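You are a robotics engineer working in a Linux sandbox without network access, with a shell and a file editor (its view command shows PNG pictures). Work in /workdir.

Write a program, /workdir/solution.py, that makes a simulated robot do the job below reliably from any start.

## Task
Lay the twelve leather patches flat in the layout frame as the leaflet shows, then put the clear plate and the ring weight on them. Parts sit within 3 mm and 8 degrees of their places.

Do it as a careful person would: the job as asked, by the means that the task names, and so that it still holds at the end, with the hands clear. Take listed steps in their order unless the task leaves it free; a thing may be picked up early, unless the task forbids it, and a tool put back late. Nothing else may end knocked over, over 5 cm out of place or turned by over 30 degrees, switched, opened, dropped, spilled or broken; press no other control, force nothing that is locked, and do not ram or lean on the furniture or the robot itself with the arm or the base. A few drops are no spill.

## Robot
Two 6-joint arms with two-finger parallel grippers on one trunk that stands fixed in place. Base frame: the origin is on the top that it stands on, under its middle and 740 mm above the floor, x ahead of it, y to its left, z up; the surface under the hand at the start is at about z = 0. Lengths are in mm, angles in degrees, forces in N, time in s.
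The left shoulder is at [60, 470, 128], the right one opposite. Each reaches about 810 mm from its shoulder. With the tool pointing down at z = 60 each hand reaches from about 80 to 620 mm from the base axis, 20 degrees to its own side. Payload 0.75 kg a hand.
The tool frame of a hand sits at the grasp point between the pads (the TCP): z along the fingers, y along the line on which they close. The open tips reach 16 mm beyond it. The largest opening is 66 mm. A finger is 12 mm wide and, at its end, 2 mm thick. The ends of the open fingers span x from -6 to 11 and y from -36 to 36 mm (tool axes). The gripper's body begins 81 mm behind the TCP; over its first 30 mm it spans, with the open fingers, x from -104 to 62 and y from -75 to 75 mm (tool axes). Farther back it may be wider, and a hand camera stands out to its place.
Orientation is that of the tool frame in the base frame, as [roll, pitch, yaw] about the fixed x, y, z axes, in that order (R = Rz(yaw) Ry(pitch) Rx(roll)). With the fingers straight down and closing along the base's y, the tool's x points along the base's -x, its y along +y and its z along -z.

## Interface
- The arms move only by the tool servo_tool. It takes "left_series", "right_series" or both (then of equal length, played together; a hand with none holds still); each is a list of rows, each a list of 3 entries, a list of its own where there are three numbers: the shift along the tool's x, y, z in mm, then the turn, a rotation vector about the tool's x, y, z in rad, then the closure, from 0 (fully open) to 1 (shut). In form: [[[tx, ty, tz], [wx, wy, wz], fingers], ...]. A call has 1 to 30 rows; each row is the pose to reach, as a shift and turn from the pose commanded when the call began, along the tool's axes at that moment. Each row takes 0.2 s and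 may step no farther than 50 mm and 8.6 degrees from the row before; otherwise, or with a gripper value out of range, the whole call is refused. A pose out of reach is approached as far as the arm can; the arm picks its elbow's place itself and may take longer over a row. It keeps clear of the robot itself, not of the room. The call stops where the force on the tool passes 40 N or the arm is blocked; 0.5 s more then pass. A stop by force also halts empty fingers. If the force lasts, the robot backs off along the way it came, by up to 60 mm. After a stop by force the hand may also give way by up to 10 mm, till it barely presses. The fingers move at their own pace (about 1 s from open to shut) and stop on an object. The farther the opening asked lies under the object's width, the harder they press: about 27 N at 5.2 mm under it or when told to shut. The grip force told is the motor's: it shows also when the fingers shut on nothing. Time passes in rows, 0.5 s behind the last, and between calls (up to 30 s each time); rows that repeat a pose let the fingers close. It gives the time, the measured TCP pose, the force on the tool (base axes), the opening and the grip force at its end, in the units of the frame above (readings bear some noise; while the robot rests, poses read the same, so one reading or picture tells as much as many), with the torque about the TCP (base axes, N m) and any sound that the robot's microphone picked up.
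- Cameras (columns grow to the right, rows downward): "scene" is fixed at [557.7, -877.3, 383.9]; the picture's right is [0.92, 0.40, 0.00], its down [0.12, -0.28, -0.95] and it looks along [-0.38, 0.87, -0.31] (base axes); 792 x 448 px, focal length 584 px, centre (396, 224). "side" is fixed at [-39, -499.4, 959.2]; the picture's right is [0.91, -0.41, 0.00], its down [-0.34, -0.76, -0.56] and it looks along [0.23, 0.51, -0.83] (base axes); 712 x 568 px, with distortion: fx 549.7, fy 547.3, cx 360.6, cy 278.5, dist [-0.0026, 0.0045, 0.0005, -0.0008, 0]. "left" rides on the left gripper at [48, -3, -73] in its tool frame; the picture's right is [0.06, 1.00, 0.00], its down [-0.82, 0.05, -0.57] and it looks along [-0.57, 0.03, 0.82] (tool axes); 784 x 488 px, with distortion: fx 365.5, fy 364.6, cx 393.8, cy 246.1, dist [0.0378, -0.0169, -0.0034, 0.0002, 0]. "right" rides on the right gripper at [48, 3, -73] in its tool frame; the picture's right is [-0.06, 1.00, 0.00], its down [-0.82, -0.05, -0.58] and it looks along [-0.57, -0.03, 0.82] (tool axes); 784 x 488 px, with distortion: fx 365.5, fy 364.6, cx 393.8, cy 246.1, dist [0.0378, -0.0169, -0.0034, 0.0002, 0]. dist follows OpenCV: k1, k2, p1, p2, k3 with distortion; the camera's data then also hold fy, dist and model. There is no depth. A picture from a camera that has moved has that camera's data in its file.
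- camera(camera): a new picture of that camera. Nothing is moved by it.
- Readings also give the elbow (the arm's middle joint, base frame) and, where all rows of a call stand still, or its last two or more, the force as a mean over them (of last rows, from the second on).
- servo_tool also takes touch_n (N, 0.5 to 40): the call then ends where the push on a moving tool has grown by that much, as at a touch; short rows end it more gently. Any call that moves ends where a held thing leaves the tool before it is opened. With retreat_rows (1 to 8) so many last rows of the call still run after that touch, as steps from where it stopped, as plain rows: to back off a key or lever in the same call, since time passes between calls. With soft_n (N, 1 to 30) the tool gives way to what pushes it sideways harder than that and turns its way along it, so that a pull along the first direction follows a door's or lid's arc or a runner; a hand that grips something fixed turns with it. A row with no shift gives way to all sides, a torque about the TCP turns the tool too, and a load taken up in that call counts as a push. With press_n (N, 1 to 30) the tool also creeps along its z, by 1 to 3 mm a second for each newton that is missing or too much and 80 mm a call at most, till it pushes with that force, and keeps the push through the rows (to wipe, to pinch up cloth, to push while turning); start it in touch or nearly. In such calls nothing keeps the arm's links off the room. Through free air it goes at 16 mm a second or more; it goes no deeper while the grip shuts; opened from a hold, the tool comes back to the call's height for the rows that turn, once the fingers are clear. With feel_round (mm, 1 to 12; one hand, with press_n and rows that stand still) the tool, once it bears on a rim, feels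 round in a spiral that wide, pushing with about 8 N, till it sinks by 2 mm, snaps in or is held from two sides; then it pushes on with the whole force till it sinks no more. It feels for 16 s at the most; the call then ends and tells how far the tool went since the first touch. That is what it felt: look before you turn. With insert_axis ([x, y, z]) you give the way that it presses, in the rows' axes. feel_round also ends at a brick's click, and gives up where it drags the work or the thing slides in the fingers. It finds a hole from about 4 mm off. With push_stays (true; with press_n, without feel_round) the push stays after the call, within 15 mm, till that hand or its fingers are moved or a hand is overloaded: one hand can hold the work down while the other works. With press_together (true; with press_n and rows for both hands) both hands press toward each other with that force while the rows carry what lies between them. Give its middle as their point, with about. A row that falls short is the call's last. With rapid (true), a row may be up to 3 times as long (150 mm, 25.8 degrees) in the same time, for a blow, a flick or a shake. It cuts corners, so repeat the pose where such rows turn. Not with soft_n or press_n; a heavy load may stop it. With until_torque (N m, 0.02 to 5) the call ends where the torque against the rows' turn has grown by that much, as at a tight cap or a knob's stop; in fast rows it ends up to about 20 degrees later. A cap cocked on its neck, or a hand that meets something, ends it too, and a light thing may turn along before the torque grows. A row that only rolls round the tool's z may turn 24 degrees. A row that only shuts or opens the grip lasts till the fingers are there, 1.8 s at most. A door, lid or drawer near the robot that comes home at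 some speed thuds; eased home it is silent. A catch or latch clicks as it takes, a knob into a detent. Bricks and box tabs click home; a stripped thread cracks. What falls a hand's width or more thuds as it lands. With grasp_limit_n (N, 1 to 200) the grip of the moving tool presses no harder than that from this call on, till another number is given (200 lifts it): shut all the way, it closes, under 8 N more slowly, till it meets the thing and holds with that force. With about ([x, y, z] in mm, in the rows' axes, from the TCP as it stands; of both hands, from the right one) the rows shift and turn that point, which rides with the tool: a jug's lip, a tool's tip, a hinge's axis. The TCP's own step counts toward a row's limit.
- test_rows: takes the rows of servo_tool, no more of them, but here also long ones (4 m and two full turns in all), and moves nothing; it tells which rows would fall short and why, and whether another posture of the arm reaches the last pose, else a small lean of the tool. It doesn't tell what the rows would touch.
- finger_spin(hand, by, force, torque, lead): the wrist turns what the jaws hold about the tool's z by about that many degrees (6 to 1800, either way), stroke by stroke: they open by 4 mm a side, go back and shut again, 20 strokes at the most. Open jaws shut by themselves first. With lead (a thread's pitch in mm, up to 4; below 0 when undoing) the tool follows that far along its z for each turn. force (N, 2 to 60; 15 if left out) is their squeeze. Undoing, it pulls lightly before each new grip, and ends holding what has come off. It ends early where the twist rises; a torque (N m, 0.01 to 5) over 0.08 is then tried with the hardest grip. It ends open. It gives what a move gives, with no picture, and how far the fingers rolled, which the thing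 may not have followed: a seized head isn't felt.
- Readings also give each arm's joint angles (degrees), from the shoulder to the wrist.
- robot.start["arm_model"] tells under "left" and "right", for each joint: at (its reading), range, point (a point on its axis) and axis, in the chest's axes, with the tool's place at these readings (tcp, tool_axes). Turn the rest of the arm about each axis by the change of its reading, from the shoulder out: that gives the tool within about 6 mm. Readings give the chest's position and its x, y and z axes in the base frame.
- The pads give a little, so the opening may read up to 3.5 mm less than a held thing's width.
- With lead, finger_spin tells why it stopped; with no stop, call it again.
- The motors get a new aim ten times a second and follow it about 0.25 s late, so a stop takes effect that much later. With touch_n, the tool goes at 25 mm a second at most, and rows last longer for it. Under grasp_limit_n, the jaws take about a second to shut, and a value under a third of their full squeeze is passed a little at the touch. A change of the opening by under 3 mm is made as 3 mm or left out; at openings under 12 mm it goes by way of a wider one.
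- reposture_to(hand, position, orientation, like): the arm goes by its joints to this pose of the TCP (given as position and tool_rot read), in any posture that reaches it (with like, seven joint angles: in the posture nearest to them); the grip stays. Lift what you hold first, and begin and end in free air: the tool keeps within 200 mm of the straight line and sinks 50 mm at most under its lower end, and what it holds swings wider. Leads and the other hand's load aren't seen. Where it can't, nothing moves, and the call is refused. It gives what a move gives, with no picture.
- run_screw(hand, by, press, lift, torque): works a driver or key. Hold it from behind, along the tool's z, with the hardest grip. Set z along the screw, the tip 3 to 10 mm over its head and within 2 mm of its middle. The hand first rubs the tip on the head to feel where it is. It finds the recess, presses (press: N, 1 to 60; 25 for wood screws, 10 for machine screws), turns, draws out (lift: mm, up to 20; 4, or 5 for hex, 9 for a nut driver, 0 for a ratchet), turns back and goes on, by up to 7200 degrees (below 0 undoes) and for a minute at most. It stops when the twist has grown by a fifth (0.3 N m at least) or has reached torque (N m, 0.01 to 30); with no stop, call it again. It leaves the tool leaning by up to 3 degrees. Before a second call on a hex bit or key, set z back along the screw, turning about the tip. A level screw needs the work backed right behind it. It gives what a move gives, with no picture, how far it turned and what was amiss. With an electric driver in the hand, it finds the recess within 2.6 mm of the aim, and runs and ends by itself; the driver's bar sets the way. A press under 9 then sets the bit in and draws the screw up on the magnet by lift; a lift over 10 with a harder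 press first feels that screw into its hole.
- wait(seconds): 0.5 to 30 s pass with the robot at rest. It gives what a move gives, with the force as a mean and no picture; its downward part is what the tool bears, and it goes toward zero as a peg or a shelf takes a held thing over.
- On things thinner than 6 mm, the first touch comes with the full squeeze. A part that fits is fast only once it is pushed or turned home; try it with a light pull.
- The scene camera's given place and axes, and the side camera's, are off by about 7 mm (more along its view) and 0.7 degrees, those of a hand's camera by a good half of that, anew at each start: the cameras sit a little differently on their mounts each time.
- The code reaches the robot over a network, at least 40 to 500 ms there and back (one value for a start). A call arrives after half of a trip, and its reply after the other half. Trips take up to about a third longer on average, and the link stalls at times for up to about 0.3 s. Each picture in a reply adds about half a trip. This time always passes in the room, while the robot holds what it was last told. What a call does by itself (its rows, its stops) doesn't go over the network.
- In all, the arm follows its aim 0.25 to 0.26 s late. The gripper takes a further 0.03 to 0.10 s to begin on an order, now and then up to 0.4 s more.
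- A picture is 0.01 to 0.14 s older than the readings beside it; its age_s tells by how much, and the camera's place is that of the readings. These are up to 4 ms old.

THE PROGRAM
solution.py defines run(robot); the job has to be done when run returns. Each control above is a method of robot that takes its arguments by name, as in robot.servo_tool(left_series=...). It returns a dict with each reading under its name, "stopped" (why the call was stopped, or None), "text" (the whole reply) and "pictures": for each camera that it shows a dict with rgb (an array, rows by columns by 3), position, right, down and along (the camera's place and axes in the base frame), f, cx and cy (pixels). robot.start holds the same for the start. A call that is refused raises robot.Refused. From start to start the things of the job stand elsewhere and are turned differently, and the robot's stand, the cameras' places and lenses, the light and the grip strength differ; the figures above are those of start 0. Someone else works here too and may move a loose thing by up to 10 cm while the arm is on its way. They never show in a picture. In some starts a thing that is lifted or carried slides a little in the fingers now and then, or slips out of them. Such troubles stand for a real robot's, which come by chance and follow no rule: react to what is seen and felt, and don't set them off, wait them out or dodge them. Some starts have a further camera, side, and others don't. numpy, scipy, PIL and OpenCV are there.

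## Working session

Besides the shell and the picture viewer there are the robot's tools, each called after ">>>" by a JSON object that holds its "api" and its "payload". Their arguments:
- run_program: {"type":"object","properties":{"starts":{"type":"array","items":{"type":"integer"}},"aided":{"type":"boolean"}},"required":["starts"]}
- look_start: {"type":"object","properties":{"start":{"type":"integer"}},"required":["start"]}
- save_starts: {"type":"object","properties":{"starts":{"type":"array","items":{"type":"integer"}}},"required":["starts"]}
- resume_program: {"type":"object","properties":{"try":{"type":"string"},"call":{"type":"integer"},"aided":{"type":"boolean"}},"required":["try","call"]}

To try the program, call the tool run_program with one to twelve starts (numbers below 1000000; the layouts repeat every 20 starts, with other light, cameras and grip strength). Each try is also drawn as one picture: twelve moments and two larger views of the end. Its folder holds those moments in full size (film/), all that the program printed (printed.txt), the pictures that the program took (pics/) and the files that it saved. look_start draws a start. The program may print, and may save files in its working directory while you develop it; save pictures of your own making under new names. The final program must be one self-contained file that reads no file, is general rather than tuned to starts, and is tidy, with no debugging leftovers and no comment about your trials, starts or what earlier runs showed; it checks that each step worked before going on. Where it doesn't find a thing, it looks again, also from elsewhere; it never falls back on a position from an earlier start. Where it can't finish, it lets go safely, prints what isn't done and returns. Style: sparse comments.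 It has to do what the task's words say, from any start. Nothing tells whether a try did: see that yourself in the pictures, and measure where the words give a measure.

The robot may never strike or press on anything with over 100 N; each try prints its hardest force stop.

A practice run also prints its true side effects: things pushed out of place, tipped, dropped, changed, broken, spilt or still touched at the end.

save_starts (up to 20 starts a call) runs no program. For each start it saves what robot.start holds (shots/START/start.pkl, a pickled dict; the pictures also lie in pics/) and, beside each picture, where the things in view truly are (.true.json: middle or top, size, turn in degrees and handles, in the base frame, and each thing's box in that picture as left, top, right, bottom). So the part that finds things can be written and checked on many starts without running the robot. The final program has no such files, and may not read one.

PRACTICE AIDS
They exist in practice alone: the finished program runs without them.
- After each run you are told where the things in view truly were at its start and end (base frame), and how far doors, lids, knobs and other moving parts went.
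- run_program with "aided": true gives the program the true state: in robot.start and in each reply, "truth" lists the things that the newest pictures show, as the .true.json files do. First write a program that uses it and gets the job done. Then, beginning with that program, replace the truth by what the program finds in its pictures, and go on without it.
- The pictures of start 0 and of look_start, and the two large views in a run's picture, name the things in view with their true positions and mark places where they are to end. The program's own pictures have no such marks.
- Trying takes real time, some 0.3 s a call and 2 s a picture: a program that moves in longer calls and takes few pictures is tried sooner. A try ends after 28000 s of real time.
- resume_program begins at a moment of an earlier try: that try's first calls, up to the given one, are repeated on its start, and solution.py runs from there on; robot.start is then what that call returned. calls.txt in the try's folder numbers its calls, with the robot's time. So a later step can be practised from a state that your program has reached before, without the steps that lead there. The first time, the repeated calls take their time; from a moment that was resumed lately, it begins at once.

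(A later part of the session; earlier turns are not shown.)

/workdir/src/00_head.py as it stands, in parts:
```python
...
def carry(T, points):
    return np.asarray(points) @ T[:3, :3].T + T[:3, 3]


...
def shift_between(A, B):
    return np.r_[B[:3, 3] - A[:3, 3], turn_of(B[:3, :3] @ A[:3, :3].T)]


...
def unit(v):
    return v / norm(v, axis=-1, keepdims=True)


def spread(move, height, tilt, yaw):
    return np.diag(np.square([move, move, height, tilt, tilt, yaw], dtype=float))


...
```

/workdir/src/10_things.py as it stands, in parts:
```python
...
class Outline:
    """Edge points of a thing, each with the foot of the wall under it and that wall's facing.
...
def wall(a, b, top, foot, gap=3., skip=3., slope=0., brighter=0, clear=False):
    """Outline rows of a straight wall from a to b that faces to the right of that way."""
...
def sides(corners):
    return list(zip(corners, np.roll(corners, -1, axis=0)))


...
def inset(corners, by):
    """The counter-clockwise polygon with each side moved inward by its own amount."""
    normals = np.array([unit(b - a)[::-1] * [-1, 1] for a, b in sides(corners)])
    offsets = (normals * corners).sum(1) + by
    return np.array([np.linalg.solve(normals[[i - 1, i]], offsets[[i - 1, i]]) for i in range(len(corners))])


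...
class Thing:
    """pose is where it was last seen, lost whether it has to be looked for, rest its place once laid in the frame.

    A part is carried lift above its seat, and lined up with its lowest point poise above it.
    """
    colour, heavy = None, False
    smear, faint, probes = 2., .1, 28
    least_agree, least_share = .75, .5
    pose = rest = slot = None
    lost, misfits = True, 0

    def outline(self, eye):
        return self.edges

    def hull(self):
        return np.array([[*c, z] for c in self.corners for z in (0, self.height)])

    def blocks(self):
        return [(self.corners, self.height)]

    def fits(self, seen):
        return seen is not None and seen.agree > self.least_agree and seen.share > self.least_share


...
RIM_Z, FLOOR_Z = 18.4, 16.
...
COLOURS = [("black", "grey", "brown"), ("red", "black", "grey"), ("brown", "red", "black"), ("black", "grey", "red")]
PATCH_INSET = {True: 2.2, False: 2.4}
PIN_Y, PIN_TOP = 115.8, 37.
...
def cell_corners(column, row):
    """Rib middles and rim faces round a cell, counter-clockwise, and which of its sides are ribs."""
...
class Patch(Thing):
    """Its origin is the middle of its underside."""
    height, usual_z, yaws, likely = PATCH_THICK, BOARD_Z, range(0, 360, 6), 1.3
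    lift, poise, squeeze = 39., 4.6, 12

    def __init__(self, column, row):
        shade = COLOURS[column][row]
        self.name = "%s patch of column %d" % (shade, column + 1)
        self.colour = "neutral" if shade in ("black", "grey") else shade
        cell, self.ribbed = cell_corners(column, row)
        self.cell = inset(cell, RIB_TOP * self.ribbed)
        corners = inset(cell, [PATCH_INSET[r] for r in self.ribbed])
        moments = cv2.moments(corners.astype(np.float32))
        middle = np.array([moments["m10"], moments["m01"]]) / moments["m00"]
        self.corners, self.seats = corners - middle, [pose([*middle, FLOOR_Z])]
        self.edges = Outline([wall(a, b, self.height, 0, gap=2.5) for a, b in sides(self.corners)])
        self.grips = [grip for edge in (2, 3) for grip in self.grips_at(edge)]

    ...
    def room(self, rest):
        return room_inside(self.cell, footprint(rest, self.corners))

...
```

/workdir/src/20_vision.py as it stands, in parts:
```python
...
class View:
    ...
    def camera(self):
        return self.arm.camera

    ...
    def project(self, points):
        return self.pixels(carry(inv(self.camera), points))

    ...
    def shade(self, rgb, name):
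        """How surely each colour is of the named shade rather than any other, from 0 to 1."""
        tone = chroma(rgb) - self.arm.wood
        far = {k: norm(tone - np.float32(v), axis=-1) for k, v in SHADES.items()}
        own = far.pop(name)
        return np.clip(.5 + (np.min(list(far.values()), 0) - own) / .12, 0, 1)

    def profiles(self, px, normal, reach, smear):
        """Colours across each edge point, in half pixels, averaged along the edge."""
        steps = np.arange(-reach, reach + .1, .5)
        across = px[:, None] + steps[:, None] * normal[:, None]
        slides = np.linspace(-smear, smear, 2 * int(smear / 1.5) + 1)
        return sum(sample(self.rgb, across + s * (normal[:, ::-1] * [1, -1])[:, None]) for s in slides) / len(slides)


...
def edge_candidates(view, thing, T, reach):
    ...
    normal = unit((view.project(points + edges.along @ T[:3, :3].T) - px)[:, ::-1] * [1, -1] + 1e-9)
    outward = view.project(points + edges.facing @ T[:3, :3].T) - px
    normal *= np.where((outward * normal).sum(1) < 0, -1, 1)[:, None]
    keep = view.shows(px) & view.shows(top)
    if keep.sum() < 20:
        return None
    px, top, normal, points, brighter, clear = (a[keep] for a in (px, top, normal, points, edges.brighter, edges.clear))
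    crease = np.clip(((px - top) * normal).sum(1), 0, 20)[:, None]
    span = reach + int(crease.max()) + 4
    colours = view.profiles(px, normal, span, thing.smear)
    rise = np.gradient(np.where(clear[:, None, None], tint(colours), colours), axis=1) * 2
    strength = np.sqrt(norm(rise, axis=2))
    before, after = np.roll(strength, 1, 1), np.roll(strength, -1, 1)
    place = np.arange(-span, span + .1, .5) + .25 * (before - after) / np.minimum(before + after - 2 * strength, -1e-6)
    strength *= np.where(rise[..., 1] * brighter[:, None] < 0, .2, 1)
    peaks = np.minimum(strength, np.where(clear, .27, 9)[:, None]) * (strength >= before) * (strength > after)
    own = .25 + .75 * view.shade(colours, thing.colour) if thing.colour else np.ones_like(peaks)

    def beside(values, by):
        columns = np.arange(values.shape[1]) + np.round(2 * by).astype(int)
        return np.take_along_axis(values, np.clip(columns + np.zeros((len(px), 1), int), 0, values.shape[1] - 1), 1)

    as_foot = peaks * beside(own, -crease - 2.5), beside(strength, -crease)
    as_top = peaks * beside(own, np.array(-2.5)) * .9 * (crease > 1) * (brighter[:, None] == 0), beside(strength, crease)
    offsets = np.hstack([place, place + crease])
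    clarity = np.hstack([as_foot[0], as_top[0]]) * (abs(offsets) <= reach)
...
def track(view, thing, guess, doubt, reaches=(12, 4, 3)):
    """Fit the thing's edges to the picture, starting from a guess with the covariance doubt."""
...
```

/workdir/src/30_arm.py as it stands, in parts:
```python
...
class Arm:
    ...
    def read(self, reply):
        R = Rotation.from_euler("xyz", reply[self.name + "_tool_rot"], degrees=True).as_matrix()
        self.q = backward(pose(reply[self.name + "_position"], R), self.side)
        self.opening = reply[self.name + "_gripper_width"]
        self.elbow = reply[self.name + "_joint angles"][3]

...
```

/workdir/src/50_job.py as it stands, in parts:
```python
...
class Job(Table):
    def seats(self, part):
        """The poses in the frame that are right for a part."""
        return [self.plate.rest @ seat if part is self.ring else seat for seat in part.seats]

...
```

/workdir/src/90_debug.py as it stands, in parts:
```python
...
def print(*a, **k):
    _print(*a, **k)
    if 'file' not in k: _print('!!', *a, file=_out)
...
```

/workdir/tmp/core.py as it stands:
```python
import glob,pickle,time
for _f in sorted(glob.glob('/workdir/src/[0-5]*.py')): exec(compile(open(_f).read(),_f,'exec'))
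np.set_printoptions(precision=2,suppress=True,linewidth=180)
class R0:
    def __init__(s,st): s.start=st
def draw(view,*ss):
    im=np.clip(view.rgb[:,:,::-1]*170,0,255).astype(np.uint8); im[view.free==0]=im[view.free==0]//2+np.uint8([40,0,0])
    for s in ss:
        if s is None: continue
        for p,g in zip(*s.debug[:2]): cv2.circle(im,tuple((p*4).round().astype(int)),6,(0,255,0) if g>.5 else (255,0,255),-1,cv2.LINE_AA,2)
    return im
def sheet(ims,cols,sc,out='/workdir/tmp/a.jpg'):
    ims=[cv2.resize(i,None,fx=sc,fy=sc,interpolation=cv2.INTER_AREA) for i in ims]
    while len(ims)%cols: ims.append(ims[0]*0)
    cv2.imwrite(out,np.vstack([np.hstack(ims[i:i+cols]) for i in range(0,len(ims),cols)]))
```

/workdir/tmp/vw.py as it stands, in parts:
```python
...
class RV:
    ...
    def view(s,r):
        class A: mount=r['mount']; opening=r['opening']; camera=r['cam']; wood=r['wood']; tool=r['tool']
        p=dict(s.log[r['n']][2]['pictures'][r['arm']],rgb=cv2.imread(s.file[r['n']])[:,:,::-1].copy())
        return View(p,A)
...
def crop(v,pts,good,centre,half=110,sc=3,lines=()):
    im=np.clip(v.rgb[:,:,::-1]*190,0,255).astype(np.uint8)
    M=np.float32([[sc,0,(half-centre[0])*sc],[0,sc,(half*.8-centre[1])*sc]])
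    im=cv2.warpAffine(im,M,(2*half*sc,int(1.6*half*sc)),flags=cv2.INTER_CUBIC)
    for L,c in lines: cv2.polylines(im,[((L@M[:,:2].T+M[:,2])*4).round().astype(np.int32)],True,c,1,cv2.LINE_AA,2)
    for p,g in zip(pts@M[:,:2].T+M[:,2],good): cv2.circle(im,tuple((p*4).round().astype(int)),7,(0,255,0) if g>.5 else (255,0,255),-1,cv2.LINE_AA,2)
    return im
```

View /workdir/tmp/a.jpg

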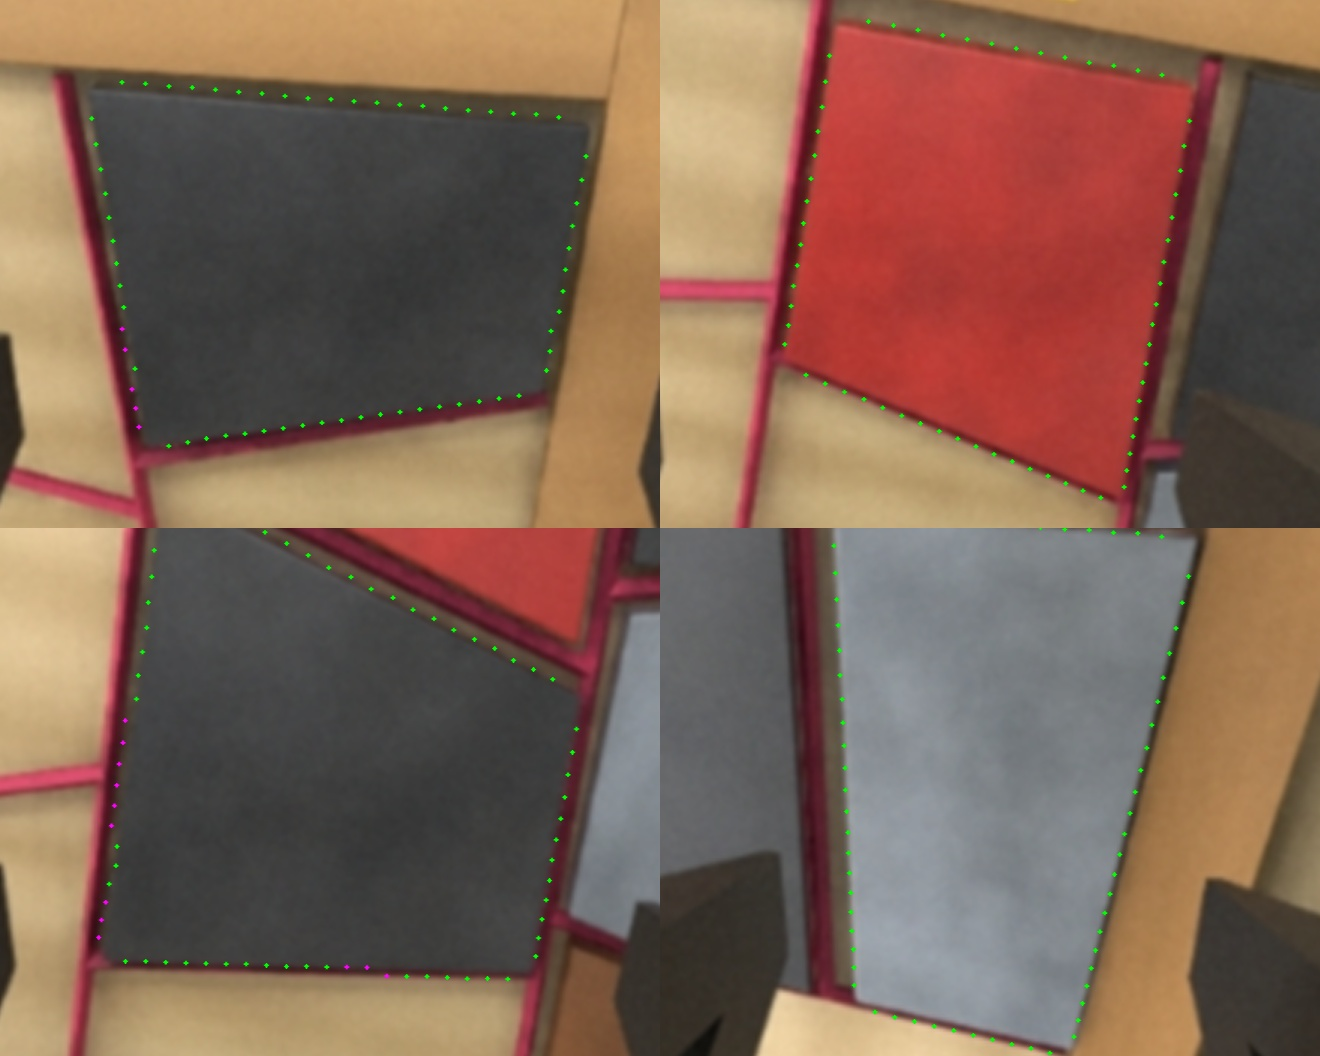

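```bash
cd /workdir && cat > tmp/t17.py <<'E'
exec(open('/workdir/tmp/core.py').read()); exec(open('/workdir/tmp/vw.py').read())
R=RV(21); ch=[r for r in R.views if r['who']=='check']
# profiles across each side for a few checks
ims=[]
for i in (3,13,20,24):
    r=ch[i]; v=R.view(r); th=R.things[r['name']]; T=r['guess']
    print(r['name'])
    for a,b in sides(th.corners):
        P=carry(T,[[*(a+(b-a)*f),4.5] for f in (.4,.6)]); px=v.project(P); t=unit(px[1]-px[0]); n=t[::-1]*[1,-1]
        if n@(px[0]-v.project(T[:3,3]))<0: n=-n
        c=v.profiles(px.mean(0)[None],n[None],10,6)[0][::2]
        for k in range(3): print('   ','RGB'[k],' '.join('%3d'%(100*x) for x in c[:,k]))
        print()
E
python3 tmp/t17.py
```

```text
red patch of column 2
    R 100 100 100 100 100 100 100 100  99  96  87  69  51  45  46  54  70  89 100 104 104
    G  32  32  32  32  32  33  33  33  33  34  33  27  19  15  11  11  19  34  47  63  77
    B  28  28  28  29  29  29  29  29  30  30  29  23  17  15  15  18  28  42  50  57  62

    R  93  93  92  92  92  92  91  91  91  90  86  75  63  64  76  86  88  90  92  95  97
    G  31  31  31  31  31  31  31  31  31  31  30  25  21  31  52  68  74  76  79  82  84
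    B  27  27  28  28  28  28  28  28  28  29  28  25  21  27  43  53  55  56  57  59  60

    R  90  90  91  91  92  92  92  92  90  85  74  59  49  46  45  45  46  52  55  55  54
    G  30  30  30  31  31  31  31  31  31  31  26  18  13  12  13  15  22  34  42  45  45
    B  27  28  28  28  28  28  28  28  28  28  26  20  18  19  20  20  22  29  33  33  33

    R 100 100 101 102 102  95  83  74  70  69  67  65  63  61  59  57  56  55  55  60  72
    G  37  37  37  39  41  39  35  37  43  50  54  54  53  51  50  48  46  45  44  46  54
    B  35  35  35  37  38  35  30  29  34  39  42  42  41  40  38  37  36  34  32  30  35

black patch of column 2
    R  34  34  34  34  34  34  34  35  36  37  37  37  35  35  39  50  69  85  92  95  94
    G  34  34  34  34  35  34  34  34  34  34  32  27  20  14  11  14  24  36  47  58  65
    B  34  34  35  35  35  35  34  34  33  31  28  24  19  16  16  21  32  42  48  52  54

    R  34  34  34  34  33  33  33  33  33  34  34  33  38  56  72  78  78  79  81  85  88
    G  33  33  33  33  33  33  33  32  32  31  28  20  21  37  56  64  66  67  69  72  75
    B  33  33  33  33  32  32  32  32  31  31  28  21  20  32  45  49  48  48  49  52  54

    R  32  32  32  33  33  34  34  34  34  34  35  36  38  39  41  42  42  44  44  40  38
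    G  32  32  32  33  33  33  34  34  34  34  32  29  23  17  14  15  20  28  33  33  33
    B  31  31  32  32  33  33  34  34  34  34  33  30  26  22  20  20  22  26  30  29  32

    R  36  36  36  36  37  37  37  37  38  39  40  39  43  48  51  51  46  39  41  50  59
    G  37  36  36  36  37  37  37  37  38  39  37  33  34  39  42  41  32  19  13  16  20
    B  37  37  36  37  37  37  37  37  38  39  37  32  31  33  35  34  29  20  18  23  29

black patch of column 3
    R  31  31  31  31  31  31  31  31  32  34  37  37  35  38  45  59  79  95 104 107 105
    G  31  32  32  31  31  31  31  31  31  32  32  27  18  13  11  17  31  49  68  82  87
    B  32  32  32  32  32  32  32  32  31  31  31  27  20  17  19  25  38  50  60  65  66

    R  33  33  33  33  32  32  32  32  30  30  29  32  46  69  82  84  84  85  86  86  86
    G  32  33  33  33  32  32  31  30  27  25  22  22  33  52  61  62  61  62  62  63  63
    B  32  32  32  32  32  31  30  27  23  18  14  11  19  34  40  38  37  37  37  38  38

    R  32  32  32  32  32  32  32  32  33  36  39  41  43  43  42  42  45  47  46  43  41
    G  32  32  32  32  32  33  32  31  29  26  21  16  14  14  15  21  30  37  38  37  37
    B  32  32  32  32  32  32  32  31  30  28  25  22  21  20  20  22  27  31  32  33  36

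    R  36  36  36  36  36  37  37  37  38  39  39  39  41  46  46  41  39  37  35  34  33
    G  36  36  37  37  37  37  37  38  38  39  39  40  41  45  43  36  32  29  27  25  20
    B  37  37  37  37  37  37  38  38  38  39  40  40  42  45  43  34  28  24  22  21  18

black patch of column 3
    R  33  32  32  32  32  32  32  32  32  32  33  33  36  39  43  53  75  92 102 106 106
    G  33  33  32  32  32  32  32  33  33  33  33  32  32  28  20  19  30  46  65  80  88
    B  33  33  33  33  33  33  33  33  33  33  33  33  32  30  24  25  36  48  58  65  67

    R  33  33  33  33  33  33  33  33  33  33  32  32  31  28  27  32  47  66  76  79  80
    G  33  33  33  33  33  33  33  32  32  32  32  31  28  23  20  22  34  50  57  58  59
    B  33  32  32  33  33  33  32  32  32  32  31  29  24  17  12  12  20  32  36  35  35

    R  32  32  32  32  32  32  32  32  32  32  34  39  42  45  49  53  54  50  46  45  48
    G  32  32  32  32  32  32  32  32  31  30  30  30  27  21  18  18  18  18  19  26  35
    B  32  32  32  32  32  32  32  31  31  29  27  27  25  23  24  26  26  25  23  25  30

    R  36  37  37  37  38  38  39  43  47  46  41  39  38  37  35  33  35  40  45  46  46
    G  37  37  37  38  38  39  40  43  46  42  34  30  28  26  20  14  12  13  15  15  15
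    B  37  37  37  38  38  39  40  43  46  41  32  27  25  23  19  16  16  19  21  22  21
```

```bash
cd /workdir && python3 - <<'E'
import re
p='src/20_vision.py'; s=open(p).read()
s=s.replace("""    own = .25 + .75 * view.shade(colours, thing.colour) if thing.colour else np.ones_like(peaks)
""","""    own = np.ones_like(peaks)
    if thing.colour:
        logs = np.log(colours + .02)
        even = np.exp(-np.square(norm(logs - np.roll(logs, 8, 1), axis=2) / thing.mottle))
        own = .2 + .8 * view.shade(colours, thing.colour) * even
""")
s=s.replace("span = reach + int(crease.max()) + 4","span = reach + int(crease.max()) + 7")
open(p,'w').write(s)
p='src/10_things.py'; s=open(p).read()
s=s.replace("smear, faint, probes = 2., .1, 28","smear, faint, mottle, probes = 2., .1, 9., 28")
s=s.replace("    lift, poise, squeeze = 39., 4.6, 12\n","    lift, poise, squeeze = 39., 4.6, 12\n    mottle = .3\n")
open(p,'w').write(s)
E
cat > tmp/t18.py <<'E'
exec(open('/workdir/tmp/core.py').read()); exec(open('/workdir/tmp/vw.py').read())
import sys
R=RV(21); vs=R.views
def chk():
    for i,r in enumerate(vs):
        if r['who']=='check':
            fr=[q for q in vs[:i] if q['n']==r['n'] and q['name']=='layout frame'][-1]
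            yield r,fr
C=list(chk()); V=[R.view(r) for r,_ in C]
for mot in (9,.4,.3,.2):
    Patch.mottle=mot; out=[]
    for (r,fr),v in zip(C,V):
        th=R.things[r['name']]
        s=track(v,th,r['guess'],spread(1.5,1,2,3),(12,5,3,3))
        rest=inv(fr['seen'][0])@s.pose
        s2=track(v,th,r['guess'],spread(1.5,.3,.3,3),(12,5,3,3)); rest2=inv(fr['seen'][0])@s2.pose
        out.append([*shift_between(th.seats[0],rest),th.room(rest).min(),s.agree,th.room(rest2).min(),s2.agree])
    out=np.array(out); print(mot,'mean',out.mean(0),'\n   sd',out.std(0),'\n  min',out.min(0))
    if mot==.3: keep=out
for (r,_),o in zip(C,keep): print(r['n'],r['name'][:5],r['name'][-1],o)
E
python3 tmp/t18.py
```

```text
9 mean [-0.04 -0.53  0.69  0.06  1.63 -0.18  0.6   0.94  0.61  0.85] 
   sd [0.78 0.69 1.2  0.92 1.32 0.46 0.44 0.09 0.44 0.14] 
  min [-2.13 -2.47 -2.82 -2.36 -1.03 -1.08 -0.23  0.69 -0.22  0.45]
0.4 mean [-0.   -0.5   0.48  0.14  2.03 -0.16  0.6   0.93  0.63  0.85] 
   sd [0.72 0.67 1.21 1.06 1.54 0.51 0.4  0.09 0.41 0.14] 
  min [-1.31 -1.98 -2.81 -2.37 -0.53 -1.17 -0.2   0.68 -0.21  0.5 ]
0.3 mean [ 0.02 -0.49  0.43  0.18  2.13 -0.15  0.61  0.93  0.63  0.84] 
   sd [0.7  0.67 1.19 1.05 1.59 0.52 0.39 0.09 0.38 0.13] 
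  min [-1.31 -1.97 -2.83 -2.35 -0.69 -1.16 -0.2   0.65 -0.22  0.57]
0.2 mean [ 0.04 -0.49  0.4   0.22  2.19 -0.13  0.62  0.92  0.65  0.83] 
   sd [0.69 0.67 1.19 1.04 1.66 0.53 0.39 0.1  0.38 0.14] 
  min [-1.31 -1.98 -2.81 -2.36 -0.68 -1.15 -0.29  0.58 -0.22  0.53]
85 black 1 [ 0.54  0.38 -1.94 -1.13  3.84 -1.16  0.52  0.92  1.43  0.97]
117 grey  1 [ 0.61 -0.39 -0.88  0.5   0.92 -0.62  0.59  1.    0.62  1.  ]
183 brown 1 [-0.24  0.26 -0.73  0.12 -0.69 -0.8   0.89  0.93  0.67  0.92]
206 red p 2 [0.5  0.21 0.82 1.76 3.21 0.86 0.92 0.94 0.23 0.65]
213 red p 2 [-0.12  0.64  1.2   1.76  3.47  0.59  0.61  1.    0.93  0.73]
220 red p 2 [ 0.06 -0.93  1.24  1.57  4.18  0.25  0.56  0.98  0.55  0.97]
227 red p 2 [ 0.02 -0.7   1.07  1.83  3.7   0.53  0.68  1.    0.74  0.87]
274 red p 2 [-0.97 -0.65  0.95  0.78  2.72  0.74  0.57  0.95  0.57  0.67]
281 red p 2 [-1.31 -0.41  1.74  1.17  2.8   0.33  0.93  1.    1.01  0.97]
289 red p 2 [0.14 0.01 2.19 0.48 1.68 0.23 1.38 1.   1.13 0.71]
296 red p 2 [-0.09 -0.61  1.29  1.5   3.34  0.46  0.78  1.    0.76  0.73]
324 red p 2 [ 0.07  0.34  0.99  0.83  2.86 -0.38  1.13  0.95  0.4   0.67]
331 red p 2 [-1.14 -0.87  1.35  0.43  0.45 -0.08  0.59  1.    0.52  0.98]
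370 black 2 [-0.21  0.58  1.16 -0.08  0.94 -0.24  0.92  0.84  0.98  0.8 ]
377 black 2 [-0.67 -0.93  1.45  0.    0.64 -0.11  0.54  0.94  0.48  0.9 ]
399 grey  2 [2.03 0.07 0.83 0.69 0.2  0.61 0.03 1.   0.01 1.  ]
406 grey  2 [ 1.7  -0.07  0.56  1.13  0.64  0.63  0.36  1.    0.36  0.85]
429 brown 3 [ 0.68 -0.33 -1.13 -2.19  6.25 -0.46  0.91  0.89  0.47  0.7 ]
449 red p 3 [-0.05  0.02  0.54 -0.67  2.17 -1.08  1.08  0.98  1.03  0.91]
483 black 3 [ 0.2  -0.44  0.39  0.2   3.35 -0.2   1.05  0.77  1.03  0.58]
491 black 3 [-0.15 -0.58  1.03  0.51  5.85 -0.04  1.01  0.78  0.77  0.68]
497 black 3 [ 0.14 -0.99  0.84  0.58  5.22  0.62  0.38  0.68  0.33  0.65]
501 black 3 [ 0.61 -1.35 -0.79 -0.86  2.62 -0.2   0.1   0.69  0.99  0.59]
505 black 3 [ 0.63 -1.5  -0.42 -1.49  2.31 -0.55 -0.19  0.72  0.84  0.65]
509 black 3 [ 0.54 -1.28 -0.68  0.45  1.87 -0.24  0.18  0.65  0.88  0.57]
512 black 3 [-0.38 -1.29 -1.64 -0.13  0.4  -0.09  0.28  0.97  0.28  0.97]
542 black 4 [ 0.38 -1.31 -1.31  0.09  3.62 -0.58  0.67  0.95  0.28  0.71]
573 grey  4 [ 1.1   0.78 -0.67 -0.2  -0.47 -0.21  0.54  1.    0.62  1.  ]
629 red p 4 [-0.41 -1.97 -1.55 -0.4   0.26 -0.71  0.2   1.    0.39  0.83]
637 red p 4 [-0.24  0.56 -2.83 -0.1   3.04  0.61  0.8   0.98  0.22  0.83]
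641 black 1 [-0.18 -0.23 -1.59 -0.59  0.89 -0.34  1.24  0.97  1.29  0.97]
643 red p 2 [-0.99  0.44  1.4   1.46  3.4   0.24  0.9   0.97  1.09  0.73]
650 red p 2 [-0.47 -1.27  0.82  2.2   3.78  0.21  0.19  0.93  0.2   0.96]
657 red p 2 [-0.77 -1.18  1.38  1.66  3.25  0.2   0.26  1.    0.28  1.  ]
664 red p 2 [-0.62 -1.06  1.21  1.68  3.11  0.31  0.35  1.    0.36  1.  ]
786 red p 2 [ 0.3  -0.27 -0.12  0.93  1.78  0.2   1.17  0.9   0.82  0.73]
788 black 2 [ 0.29 -0.24  1.04 -0.85  1.49 -1.04  0.86  0.89  1.01  0.9 ]
797 black 2 [-0.14 -0.04  1.89  0.43  2.25 -0.35  1.3   1.    1.39  0.99]
805 black 2 [ 0.08  0.35  1.44 -0.24  1.68 -0.47  1.13  0.9   1.15  0.87]
812 black 2 [ 0.19 -0.8   1.23 -1.09  1.78 -0.87  0.39  0.99  0.43  0.97]
829 black 2 [ 1.73 -0.86 -1.12 -2.35  1.42 -0.44 -0.2   0.94 -0.22  0.94]
835 black 2 [ 0.44 -1.27  1.12 -0.33  0.33 -0.17  0.27  0.93  0.26  0.71]
843 black 2 [-0.27  0.21  0.87 -0.86 -0.24 -0.55  1.    0.83  0.97  0.81]
850 black 2 [-0.79 -0.71  1.69 -1.    0.5  -0.34  0.65  0.99  0.7   0.91]
923 black 2 [-1.21 -0.67  0.28 -0.85  2.39 -0.85  0.19  0.96  0.17  0.87]
931 black 2 [-0.13 -1.19  1.2  -0.08  0.99 -0.46  0.17  0.94  0.28  0.93]
938 black 2 [-0.3  -1.01  1.42 -0.18  0.65 -0.51  0.3   0.91  0.34  0.91]
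945 black 2 [-0.32 -1.19  1.64 -0.45  1.24 -0.52  0.12  0.94  0.13  0.93]
```

```bash
cd /workdir && cat > tmp/t19.py <<'E'
exec(open('/workdir/tmp/core.py').read()); exec(open('/workdir/tmp/vw.py').read())
R=RV(21); vs=R.views; ims=[]
for n in (85,213,491,637):
    r=[q for q in vs if q['who']=='check' and q['n']==n][0]; fr=[q for q in vs if q['n']==n and q['name']=='layout frame'][-1]
    v=R.view(r); th=R.things[r['name']]; F=fr['seen'][0]
    s=track(v,th,r['guess'],spread(1.5,.02,.02,3),(12,5,3,3))
    L=[(v.project(carry(s.pose,np.c_[th.corners,[z]*4])),c) for z,c in ((4.5,(0,255,255)),(0,(255,128,0)))]
    L+=[(v.project(carry(F,np.c_[th.cell,[RIM_Z]*4])),(255,255,255))]
    ims.append(crop(v,s.debug[0],s.debug[1],v.project(carry(s.pose,[0,0,4.5])),lines=L,half=100,sc=4))
    print(n,r['name'],carry(inv(s.pose),v.camera[:3,3]),s.agree)
sheet(ims,2,1)
E
python3 tmp/t19.py
```

```text
85 black patch of column 1 [-43.18   0.09 134.67] 0.8461538461538461
213 red patch of column 2 [-46.41  -7.55 128.44] 0.7301587301587301
491 black patch of column 3 [-44.94  -6.   127.56] 0.6702882712536389
637 red patch of column 4 [-35.81 -10.99 135.81] 0.65625
```

View /workdir/tmp/a.jpg

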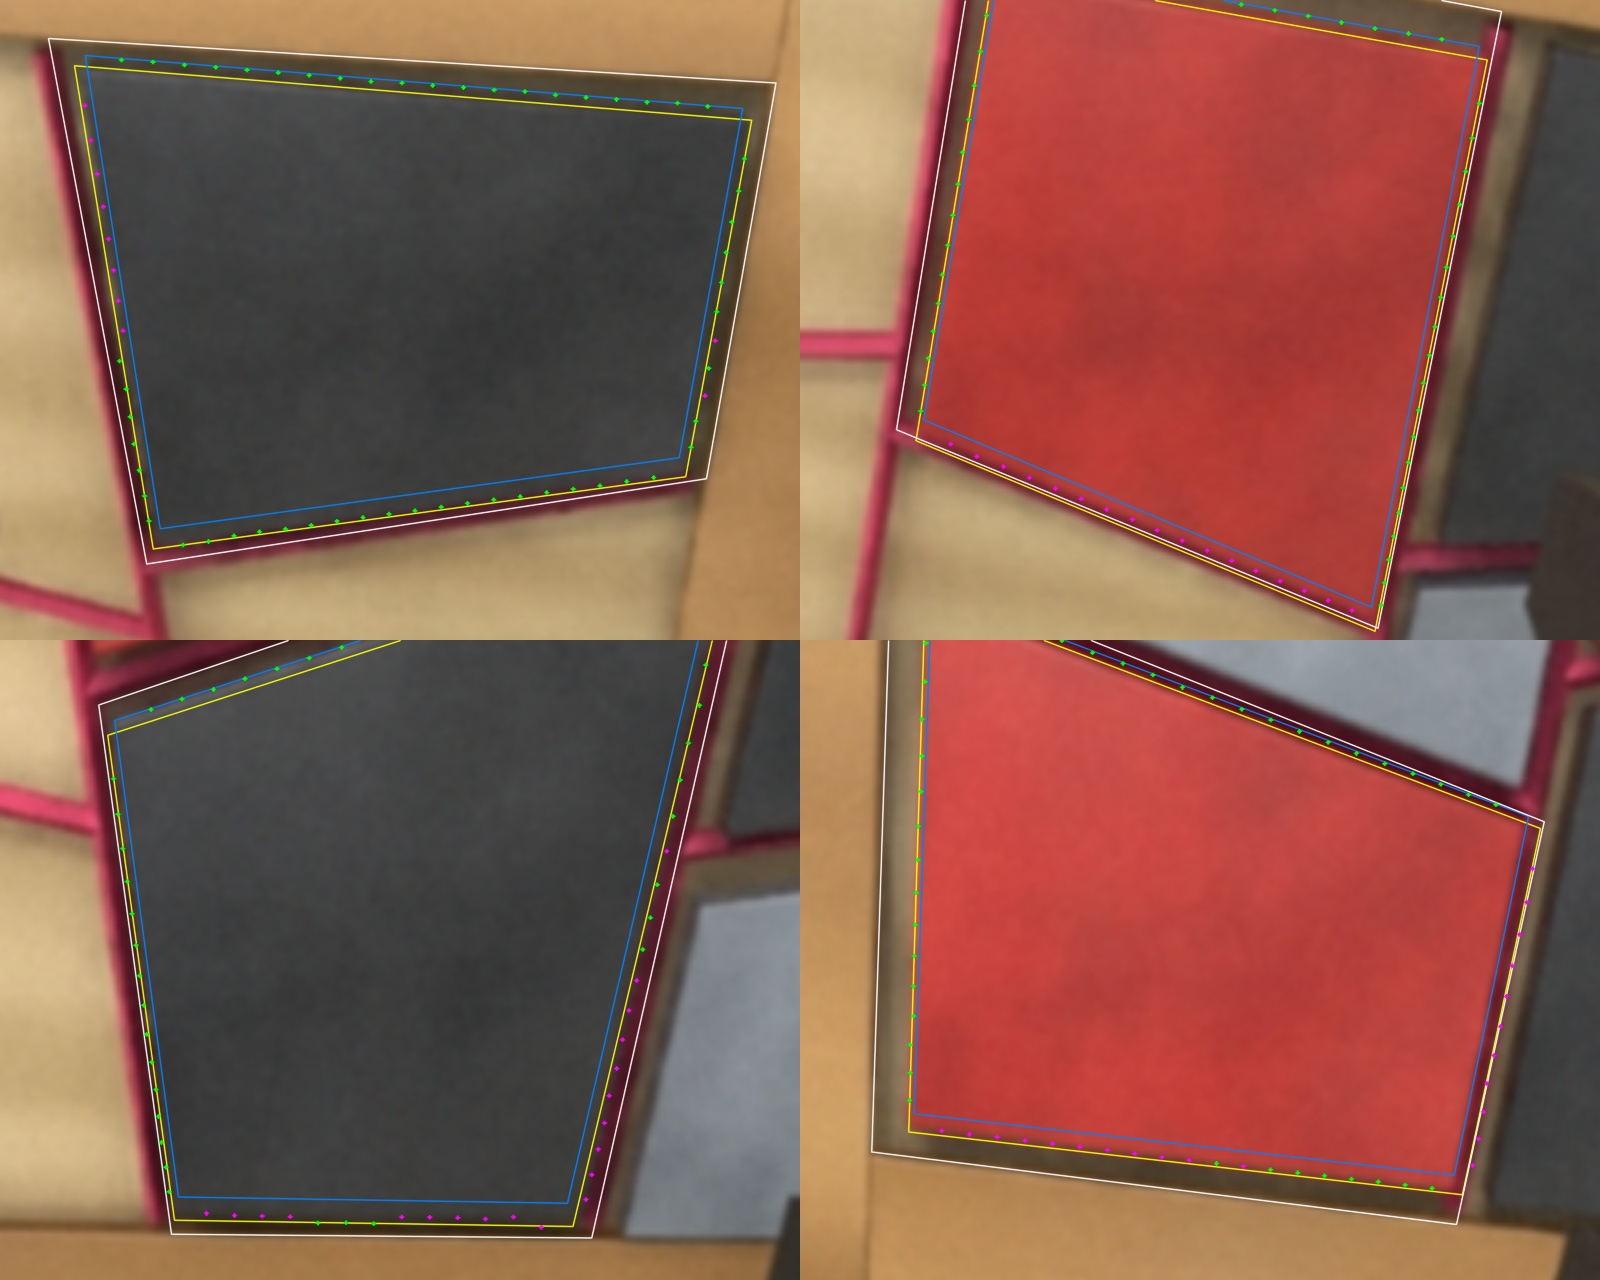

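```bash
cd /workdir && cat > tmp/t20.py <<'E'
exec(open('/workdir/tmp/core.py').read()); exec(open('/workdir/tmp/vw.py').read())
R=RV(21); vs=R.views; ims=[]
for nm in ('grey patch of column 1','red patch of column 2','brown patch of column 3','grey patch of column 4'):
    r=[q for q in vs if q['who']=='look' and q['name']==nm][0]
    v=R.view(r); th=R.things[nm]; T=r['seen'][0]
    L=[(v.project(carry(T,np.c_[th.corners,[z]*4])),c) for z,c in ((4.5,(0,255,255)),(0,(255,128,0)))]
    c=v.project(carry(T,np.c_[th.corners,[4.5]*4])); k=c[:,1].argmin()
    ims.append(crop(v,r['seen'][3][:0],r['seen'][4],c[k],lines=[],half=50,sc=6))
    ims.append(crop(v,r['seen'][3],r['seen'][4],c[k],lines=L,half=50,sc=6))
    print(r['n'],nm,carry(inv(T),v.camera[:3,3]),shift_between(r['guess'],T))
sheet(ims,4,.7)
E
python3 tmp/t20.py
```

```text
95 grey patch of column 1 [-42.13  -4.62  92.29] [ 0.76  0.05  0.82 -0.64 -1.2  -0.95]
194 red patch of column 2 [-47.11  -5.43  89.52] [0.73 0.55 0.9  1.42 2.71 0.57]
421 brown patch of column 3 [-50.52   5.15  95.22] [ 0.79  0.67  0.34 -0.6   2.11 -0.62]
552 grey patch of column 4 [-41.69  -1.38  97.15] [-0.75  0.54  1.64 -0.9  -1.66  1.21]
```

View /workdir/tmp/a.jpg

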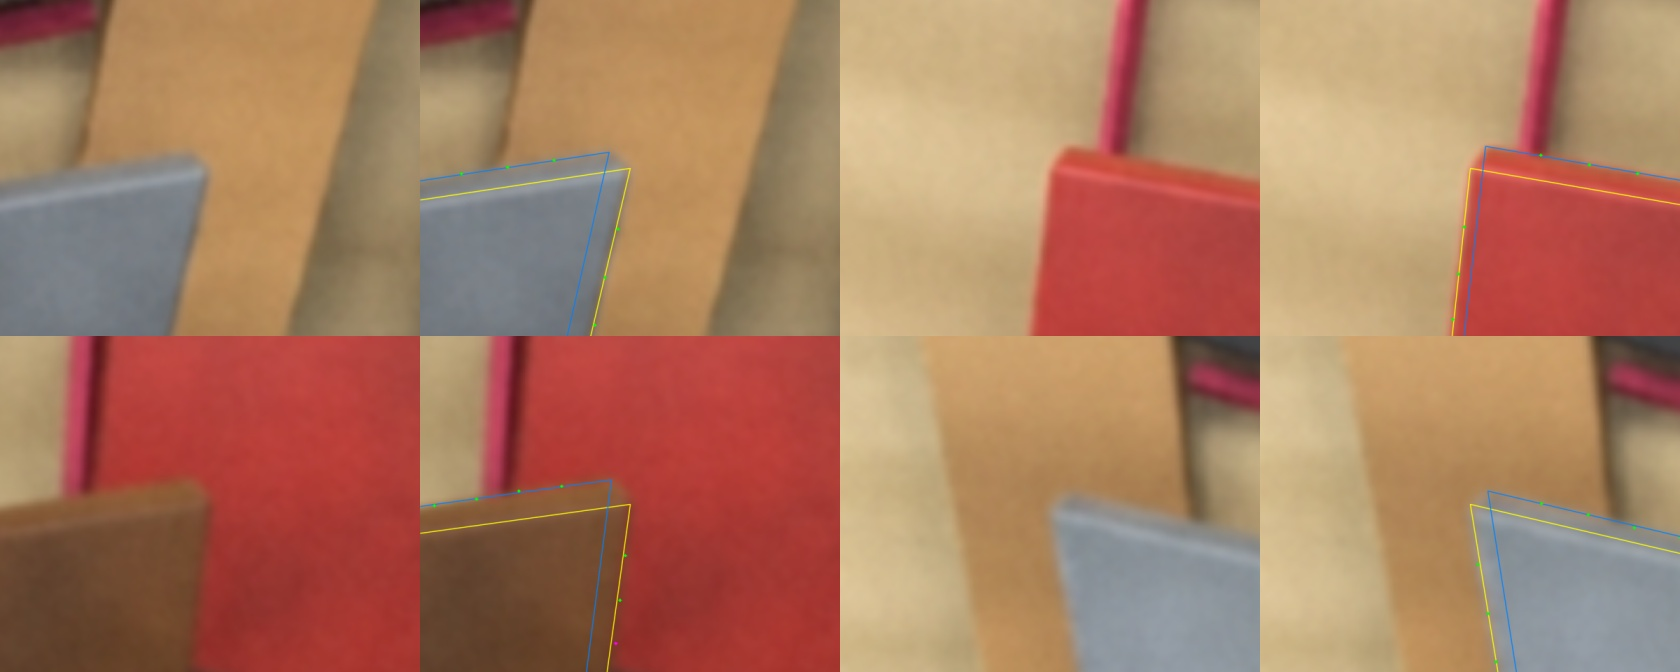

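```bash
cd /workdir && cat > tmp/t18.py <<'E'
exec(open('/workdir/tmp/core.py').read()); exec(open('/workdir/tmp/vw.py').read())
import sys
R=RV(21); vs=R.views
def chk():
    for i,r in enumerate(vs):
        if r['who']=='check':
            fr=[q for q in vs[:i] if q['n']==r['n'] and q['name']=='layout frame'][-1]
            yield r,fr
C=list(chk()); V=[R.view(r) for r,_ in C]
for mot,top,foot,ins in ((9,4.5,0,0),(.3,4,.5,0),(.3,4,.5,.2),(.3,4,.5,.4),(.3,4.5,4.5,.5),(.3,4.5,4.5,.3),(9,4.5,4.5,.3)):
    Patch.mottle=mot; out=[]
    for (r,fr),v in zip(C,V):
        th=R.things[r['name']]; F=fr['seen'][0]
        th.edges=Outline([wall(a,b,top,foot,gap=2.5) for a,b in sides(inset(th.corners,ins))])
        g=F@th.seats[0]
        s=track(v,th,g,spread(1.5,1,2,3),(12,5,3,3))
        rest=inv(F)@s.pose
        s2=track(v,th,g,spread(1.5,.2,.2,3),(12,5,3,3)); rest2=inv(F)@s2.pose
        out.append([*shift_between(th.seats[0],rest)[2:5],s.agree,*shift_between(th.seats[0],rest2)[[0,1,5]],th.room(rest2).min(),s2.agree])
    out=np.array(out); print(mot,top,foot,ins,'\n mean',out.mean(0),'\n   sd',out.std(0),'\n  min',out.min(0))
E
python3 tmp/t18.py
```

```text
9 4.5 0 0 
 mean [ 0.59  0.2   1.25  0.94  0.25 -0.46 -0.12  0.58  0.8 ] 
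   sd [1.01 0.82 1.3  0.09 0.68 0.74 0.51 0.4  0.16] 
  min [-3.11 -1.81 -0.81  0.6  -1.07 -2.52 -1.25 -0.24  0.42]
0.3 4 0.5 0 
 mean [ 0.76  0.3   1.45  0.92  0.32 -0.37 -0.1   0.63  0.78] 
   sd [0.98 0.78 1.64 0.1  0.63 0.73 0.46 0.39 0.14] 
  min [-2.59 -1.94 -1.3   0.57 -1.1  -1.88 -0.97 -0.28  0.42]
0.3 4 0.5 0.2 
 mean [ 1.52  0.38  0.91  0.89  0.23 -0.32 -0.13  0.64  0.74] 
   sd [0.97 0.8  1.54 0.1  0.63 0.83 0.4  0.43 0.15] 
  min [-1.62 -1.72 -1.65  0.53 -1.24 -1.99 -0.76 -0.21  0.45]
0.3 4 0.5 0.4 
 mean [ 1.9   0.39 -0.02  0.85  0.07 -0.28 -0.2   0.62  0.69] 
   sd [1.05 0.73 1.26 0.11 0.61 0.91 0.42 0.51 0.14] 
  min [-0.55 -1.23 -2.15  0.56 -1.27 -2.07 -1.11 -0.53  0.42]
0.3 4.5 4.5 0.5 
 mean [ 2.4   0.46 -0.4   0.86 -0.38 -0.34 -0.18  0.47  0.64] 
   sd [0.84 0.77 1.53 0.1  0.71 1.02 0.4  0.55 0.14] 
  min [-0.29 -1.13 -3.47  0.63 -2.05 -2.12 -1.03 -0.57  0.42]
0.3 4.5 4.5 0.3 
 mean [ 1.86  0.42  0.39  0.9  -0.18 -0.33 -0.16  0.58  0.7 ] 
   sd [0.87 0.78 1.68 0.09 0.69 0.88 0.41 0.45 0.15] 
  min [-1.26 -1.03 -3.12  0.56 -1.43 -1.99 -0.91 -0.35  0.46]
9 4.5 4.5 0.3 
 mean [ 2.01  0.22  0.14  0.91 -0.19 -0.32 -0.14  0.59  0.7 ] 
   sd [0.89 0.92 1.5  0.09 0.69 0.87 0.41 0.44 0.15] 
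  min [-1.26 -2.5  -3.12  0.62 -1.43 -1.99 -0.91 -0.35  0.47]
```

```bash
cd /workdir && cat > tmp/t21.py <<'E'
exec(open('/workdir/tmp/core.py').read())
import json
d=json.load(open(sorted(glob.glob('shots/0/pics/*scene*.true.json'))[0]))
d=d.get('things',d) if isinstance(d,dict) else d
P=[Patch(c,r) for c in range(4) for r in range(3)]
L=[t for t in d if 'leather' in t['name']]
print(L[0])
for p,t in zip(P,L):
    c=p.corners; print(p.name,t['name'],t.get('size'),np.ptp(c,axis=0), cv2.minAreaRect(c.astype(np.float32))[1])
E
python3 tmp/t21.py
```

```text
{'name': 'leather patch', 'centre': [201.0, -316.0, 19.0], 'size': [55.0, 43.0, 4.0], 'yaw': -79.0, 'tilt': 0, 'foot_top_z': [17.0, 22.0], 'box': [294, 317, 332, 342]}
black patch of column 1 leather patch [55.0, 43.0, 4.0] [42.88 55.4 ] (55.401527404785156, 42.884239196777344)
grey patch of column 1 leather patch [50.0, 57.0, 4.0] [56.58 50.49] (56.58265686035156, 50.49350357055664)
brown patch of column 1 leather patch [46.0, 45.0, 4.0] [45.08 46.46] (45.08252716064453, 46.46376037597656)
red patch of column 2 leather patch [47.0, 51.0, 4.0] [50.75 46.34] (46.336158752441406, 50.74740219116211)
black patch of column 2 leather patch [56.0, 55.0, 4.0] [53.55 55.16] (54.36641311645508, 53.73701095581055)
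grey patch of column 2 leather patch [63.0, 38.0, 4.0] [37.48 62.38] (37.477821350097656, 62.37809753417969)
brown patch of column 3 leather patch [58.0, 39.0, 4.0] [39.17 57.48] (57.484249114990234, 39.166015625)
red patch of column 3 leather patch [52.0, 52.0, 4.0] [50.72 51.64] (41.956485748291016, 56.50806427001953)
black patch of column 3 leather patch [46.0, 55.0, 4.0] [54.38 45.01] (54.3802375793457, 45.0062370300293)
black patch of column 4 leather patch [47.0, 47.0, 4.0] [46.92 46.78] (46.782779693603516, 46.92047119140625)
grey patch of column 4 leather patch [50.0, 56.0, 4.0] [54.85 50.04] (59.84684753417969, 43.9472770690918)
red patch of column 4 leather patch [52.0, 42.0, 4.0] [41.55 52.48] (41.545780181884766, 52.47766876220703)
```

```bash
cd /workdir && cat >> tmp/t21.py <<'E'
from scipy.optimize import least_squares
S=np.array([t['size'][:2][::-1] for t in L])
def dims(x):
    out=[]
    for c in range(4):
        for r in range(3):
            cell,rb=cell_corners(c,r)
            out.append(np.ptp(inset(cell,[x[0] if k else x[2-i%2] for i,k in enumerate(rb)]),axis=0))
    return np.array(out)
r=least_squares(lambda x:(dims(x)-S).ravel(),[2,2,2]); print(r.x,(dims(r.x)-S).T,r.fun.std())
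# centres
fr=[t for t in d if 'frame' in t['name']]; print(fr)
E
python3 tmp/t21.py | tail -6; ls tmp | tr '\n' ' '
```

```text
black patch of column 4 leather patch [47.0, 47.0, 4.0] [46.92 46.78] (46.782779693603516, 46.92047119140625)
grey patch of column 4 leather patch [50.0, 56.0, 4.0] [54.85 50.04] (59.84684753417969, 43.9472770690918)
red patch of column 4 leather patch [52.0, 42.0, 4.0] [41.55 52.48] (41.545780181884766, 52.47766876220703)
[1.79 2.67 3.08] [[ 0.11  0.1   0.34  0.02 -0.46 -0.33  0.37 -0.26 -0.33  0.17 -0.39 -0.45]
 [ 0.1   0.25  0.25  0.23  0.06  0.14  0.26  0.52 -0.11 -0.46 -0.2   0.19]] 0.28860527424948
[{'name': 'layout frame', 'centre': [256.0, -7.0, 19.0], 'size': [250.0, 170.0, 37.0], 'yaw': -89.0, 'tilt': 0, 'foot_top_z': [0.0, 37.0], 'box': [364, 225, 507, 303]}]
D.pkl a.jpg a.png arm_old.py b.jpg ba.pkl ba.py ba2.py ba3.pkl ba3.py ba4.py core.py e5.py e6.py e7.py e8.py enh.py fing.pkl fing.py fv.py init.pkl mont.py plot.py replay.py sheet.py sheet_left_0.jpg sheet_left_1.jpg sheet_left_2.jpg sheet_left_3.jpg sheet_right_0.jpg sheet_right_1.jpg sheet_right_2.jpg sheet_right_3.jpg sheet_scene_0.jpg sheet_scene_1.jpg sheet_scene_2.jpg sheet_scene_3.jpg sheet_side_0.jpg sheet_side_1.jpg sheet_side_2.jpg sheet_side_3.jpg src_old t1.py t10.py t11.py t12.py t13.py t14.py t15.py t16.py t17.py t18.py t19.py t2.py t20.py t21.py t3.py t4.py t5.py t6.py t7.py t8.py t9.py v1.py v13.pkl vw.py 
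```

```bash
cd /workdir && python3 - <<'E'
p='src/10_things.py'; s=open(p).read()
s=s.replace("PATCH_INSET = {True: 2.2, False: 2.4}","RIB_GAP, RIM_GAP, PATCH_BEVEL = 1.8, 2.9, .5")
s=s.replace("inset(cell, [PATCH_INSET[r] for r in self.ribbed])","inset(cell, np.where(self.ribbed, RIB_GAP, RIM_GAP))")
s=s.replace("wall(a, b, self.height, 0, gap=2.5) for a, b in sides(self.corners)])","wall(a, b, self.height - PATCH_BEVEL, PATCH_BEVEL, gap=2.5) for a, b in sides(self.corners)])")
open(p,'w').write(s)
E
sed -i 's/^for mot,top,foot,ins in .*/for mot,top,foot,ins in ((9,4.5,0,0),(9,4,.5,0),(.3,4,.5,0),(.3,4,.5,.2),(.3,4,.5,.4),(.3,4.5,4.5,.5),(9,4.5,4.5,.5)):/' tmp/t18.py; python3 tmp/t18.py
```

```text
9 4.5 0 0 
 mean [-0.62  0.11  0.8   0.94  0.26 -0.51 -0.24  0.3   0.85] 
   sd [1.03 0.77 1.58 0.09 0.77 0.75 0.42 0.41 0.15] 
  min [-2.75 -1.66 -4.46  0.66 -0.89 -2.99 -1.07 -0.72  0.44]
9 4 0.5 0 
 mean [-0.28  0.1   0.7   0.95  0.29 -0.51 -0.18  0.3   0.88] 
   sd [0.65 0.69 1.23 0.08 0.7  0.76 0.41 0.41 0.13] 
  min [-2.24 -1.34 -2.07  0.66 -0.89 -3.05 -0.94 -0.62  0.48]
0.3 4 0.5 0 
 mean [-0.47  0.15  1.06  0.95  0.33 -0.48 -0.15  0.32  0.88] 
   sd [0.58 0.69 1.08 0.08 0.67 0.73 0.43 0.4  0.13] 
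  min [-2.24 -1.37 -0.64  0.68 -0.83 -2.35 -0.9  -0.54  0.51]
0.3 4 0.5 0.2 
 mean [ 0.46  0.19  0.74  0.95  0.18 -0.5  -0.12  0.35  0.9 ] 
   sd [0.61 0.69 1.04 0.07 0.67 0.73 0.46 0.44 0.11] 
  min [-1.48 -1.19 -1.1   0.67 -1.   -2.43 -1.19 -0.45  0.66]
0.3 4 0.5 0.4 
 mean [ 1.39  0.23  0.46  0.95  0.14 -0.49 -0.14  0.35  0.81] 
   sd [0.59 0.71 0.99 0.07 0.6  0.77 0.41 0.46 0.11] 
  min [-0.34 -1.05 -1.49  0.67 -1.1  -2.53 -0.95 -0.68  0.55]
0.3 4.5 4.5 0.5 
 mean [ 1.62  0.25 -0.34  0.95 -0.28 -0.49 -0.16  0.27  0.72] 
   sd [0.61 0.56 0.8  0.08 0.7  0.82 0.42 0.5  0.16] 
  min [-0.   -0.77 -2.53  0.68 -1.48 -2.51 -1.07 -0.69  0.48]
9 4.5 4.5 0.5 
 mean [ 1.71  0.15 -0.52  0.95 -0.29 -0.48 -0.13  0.29  0.72] 
   sd [0.68 0.53 0.86 0.08 0.7  0.8  0.42 0.47 0.17] 
  min [-0.03 -1.15 -2.53  0.67 -1.47 -2.51 -1.08 -0.69  0.43]
```

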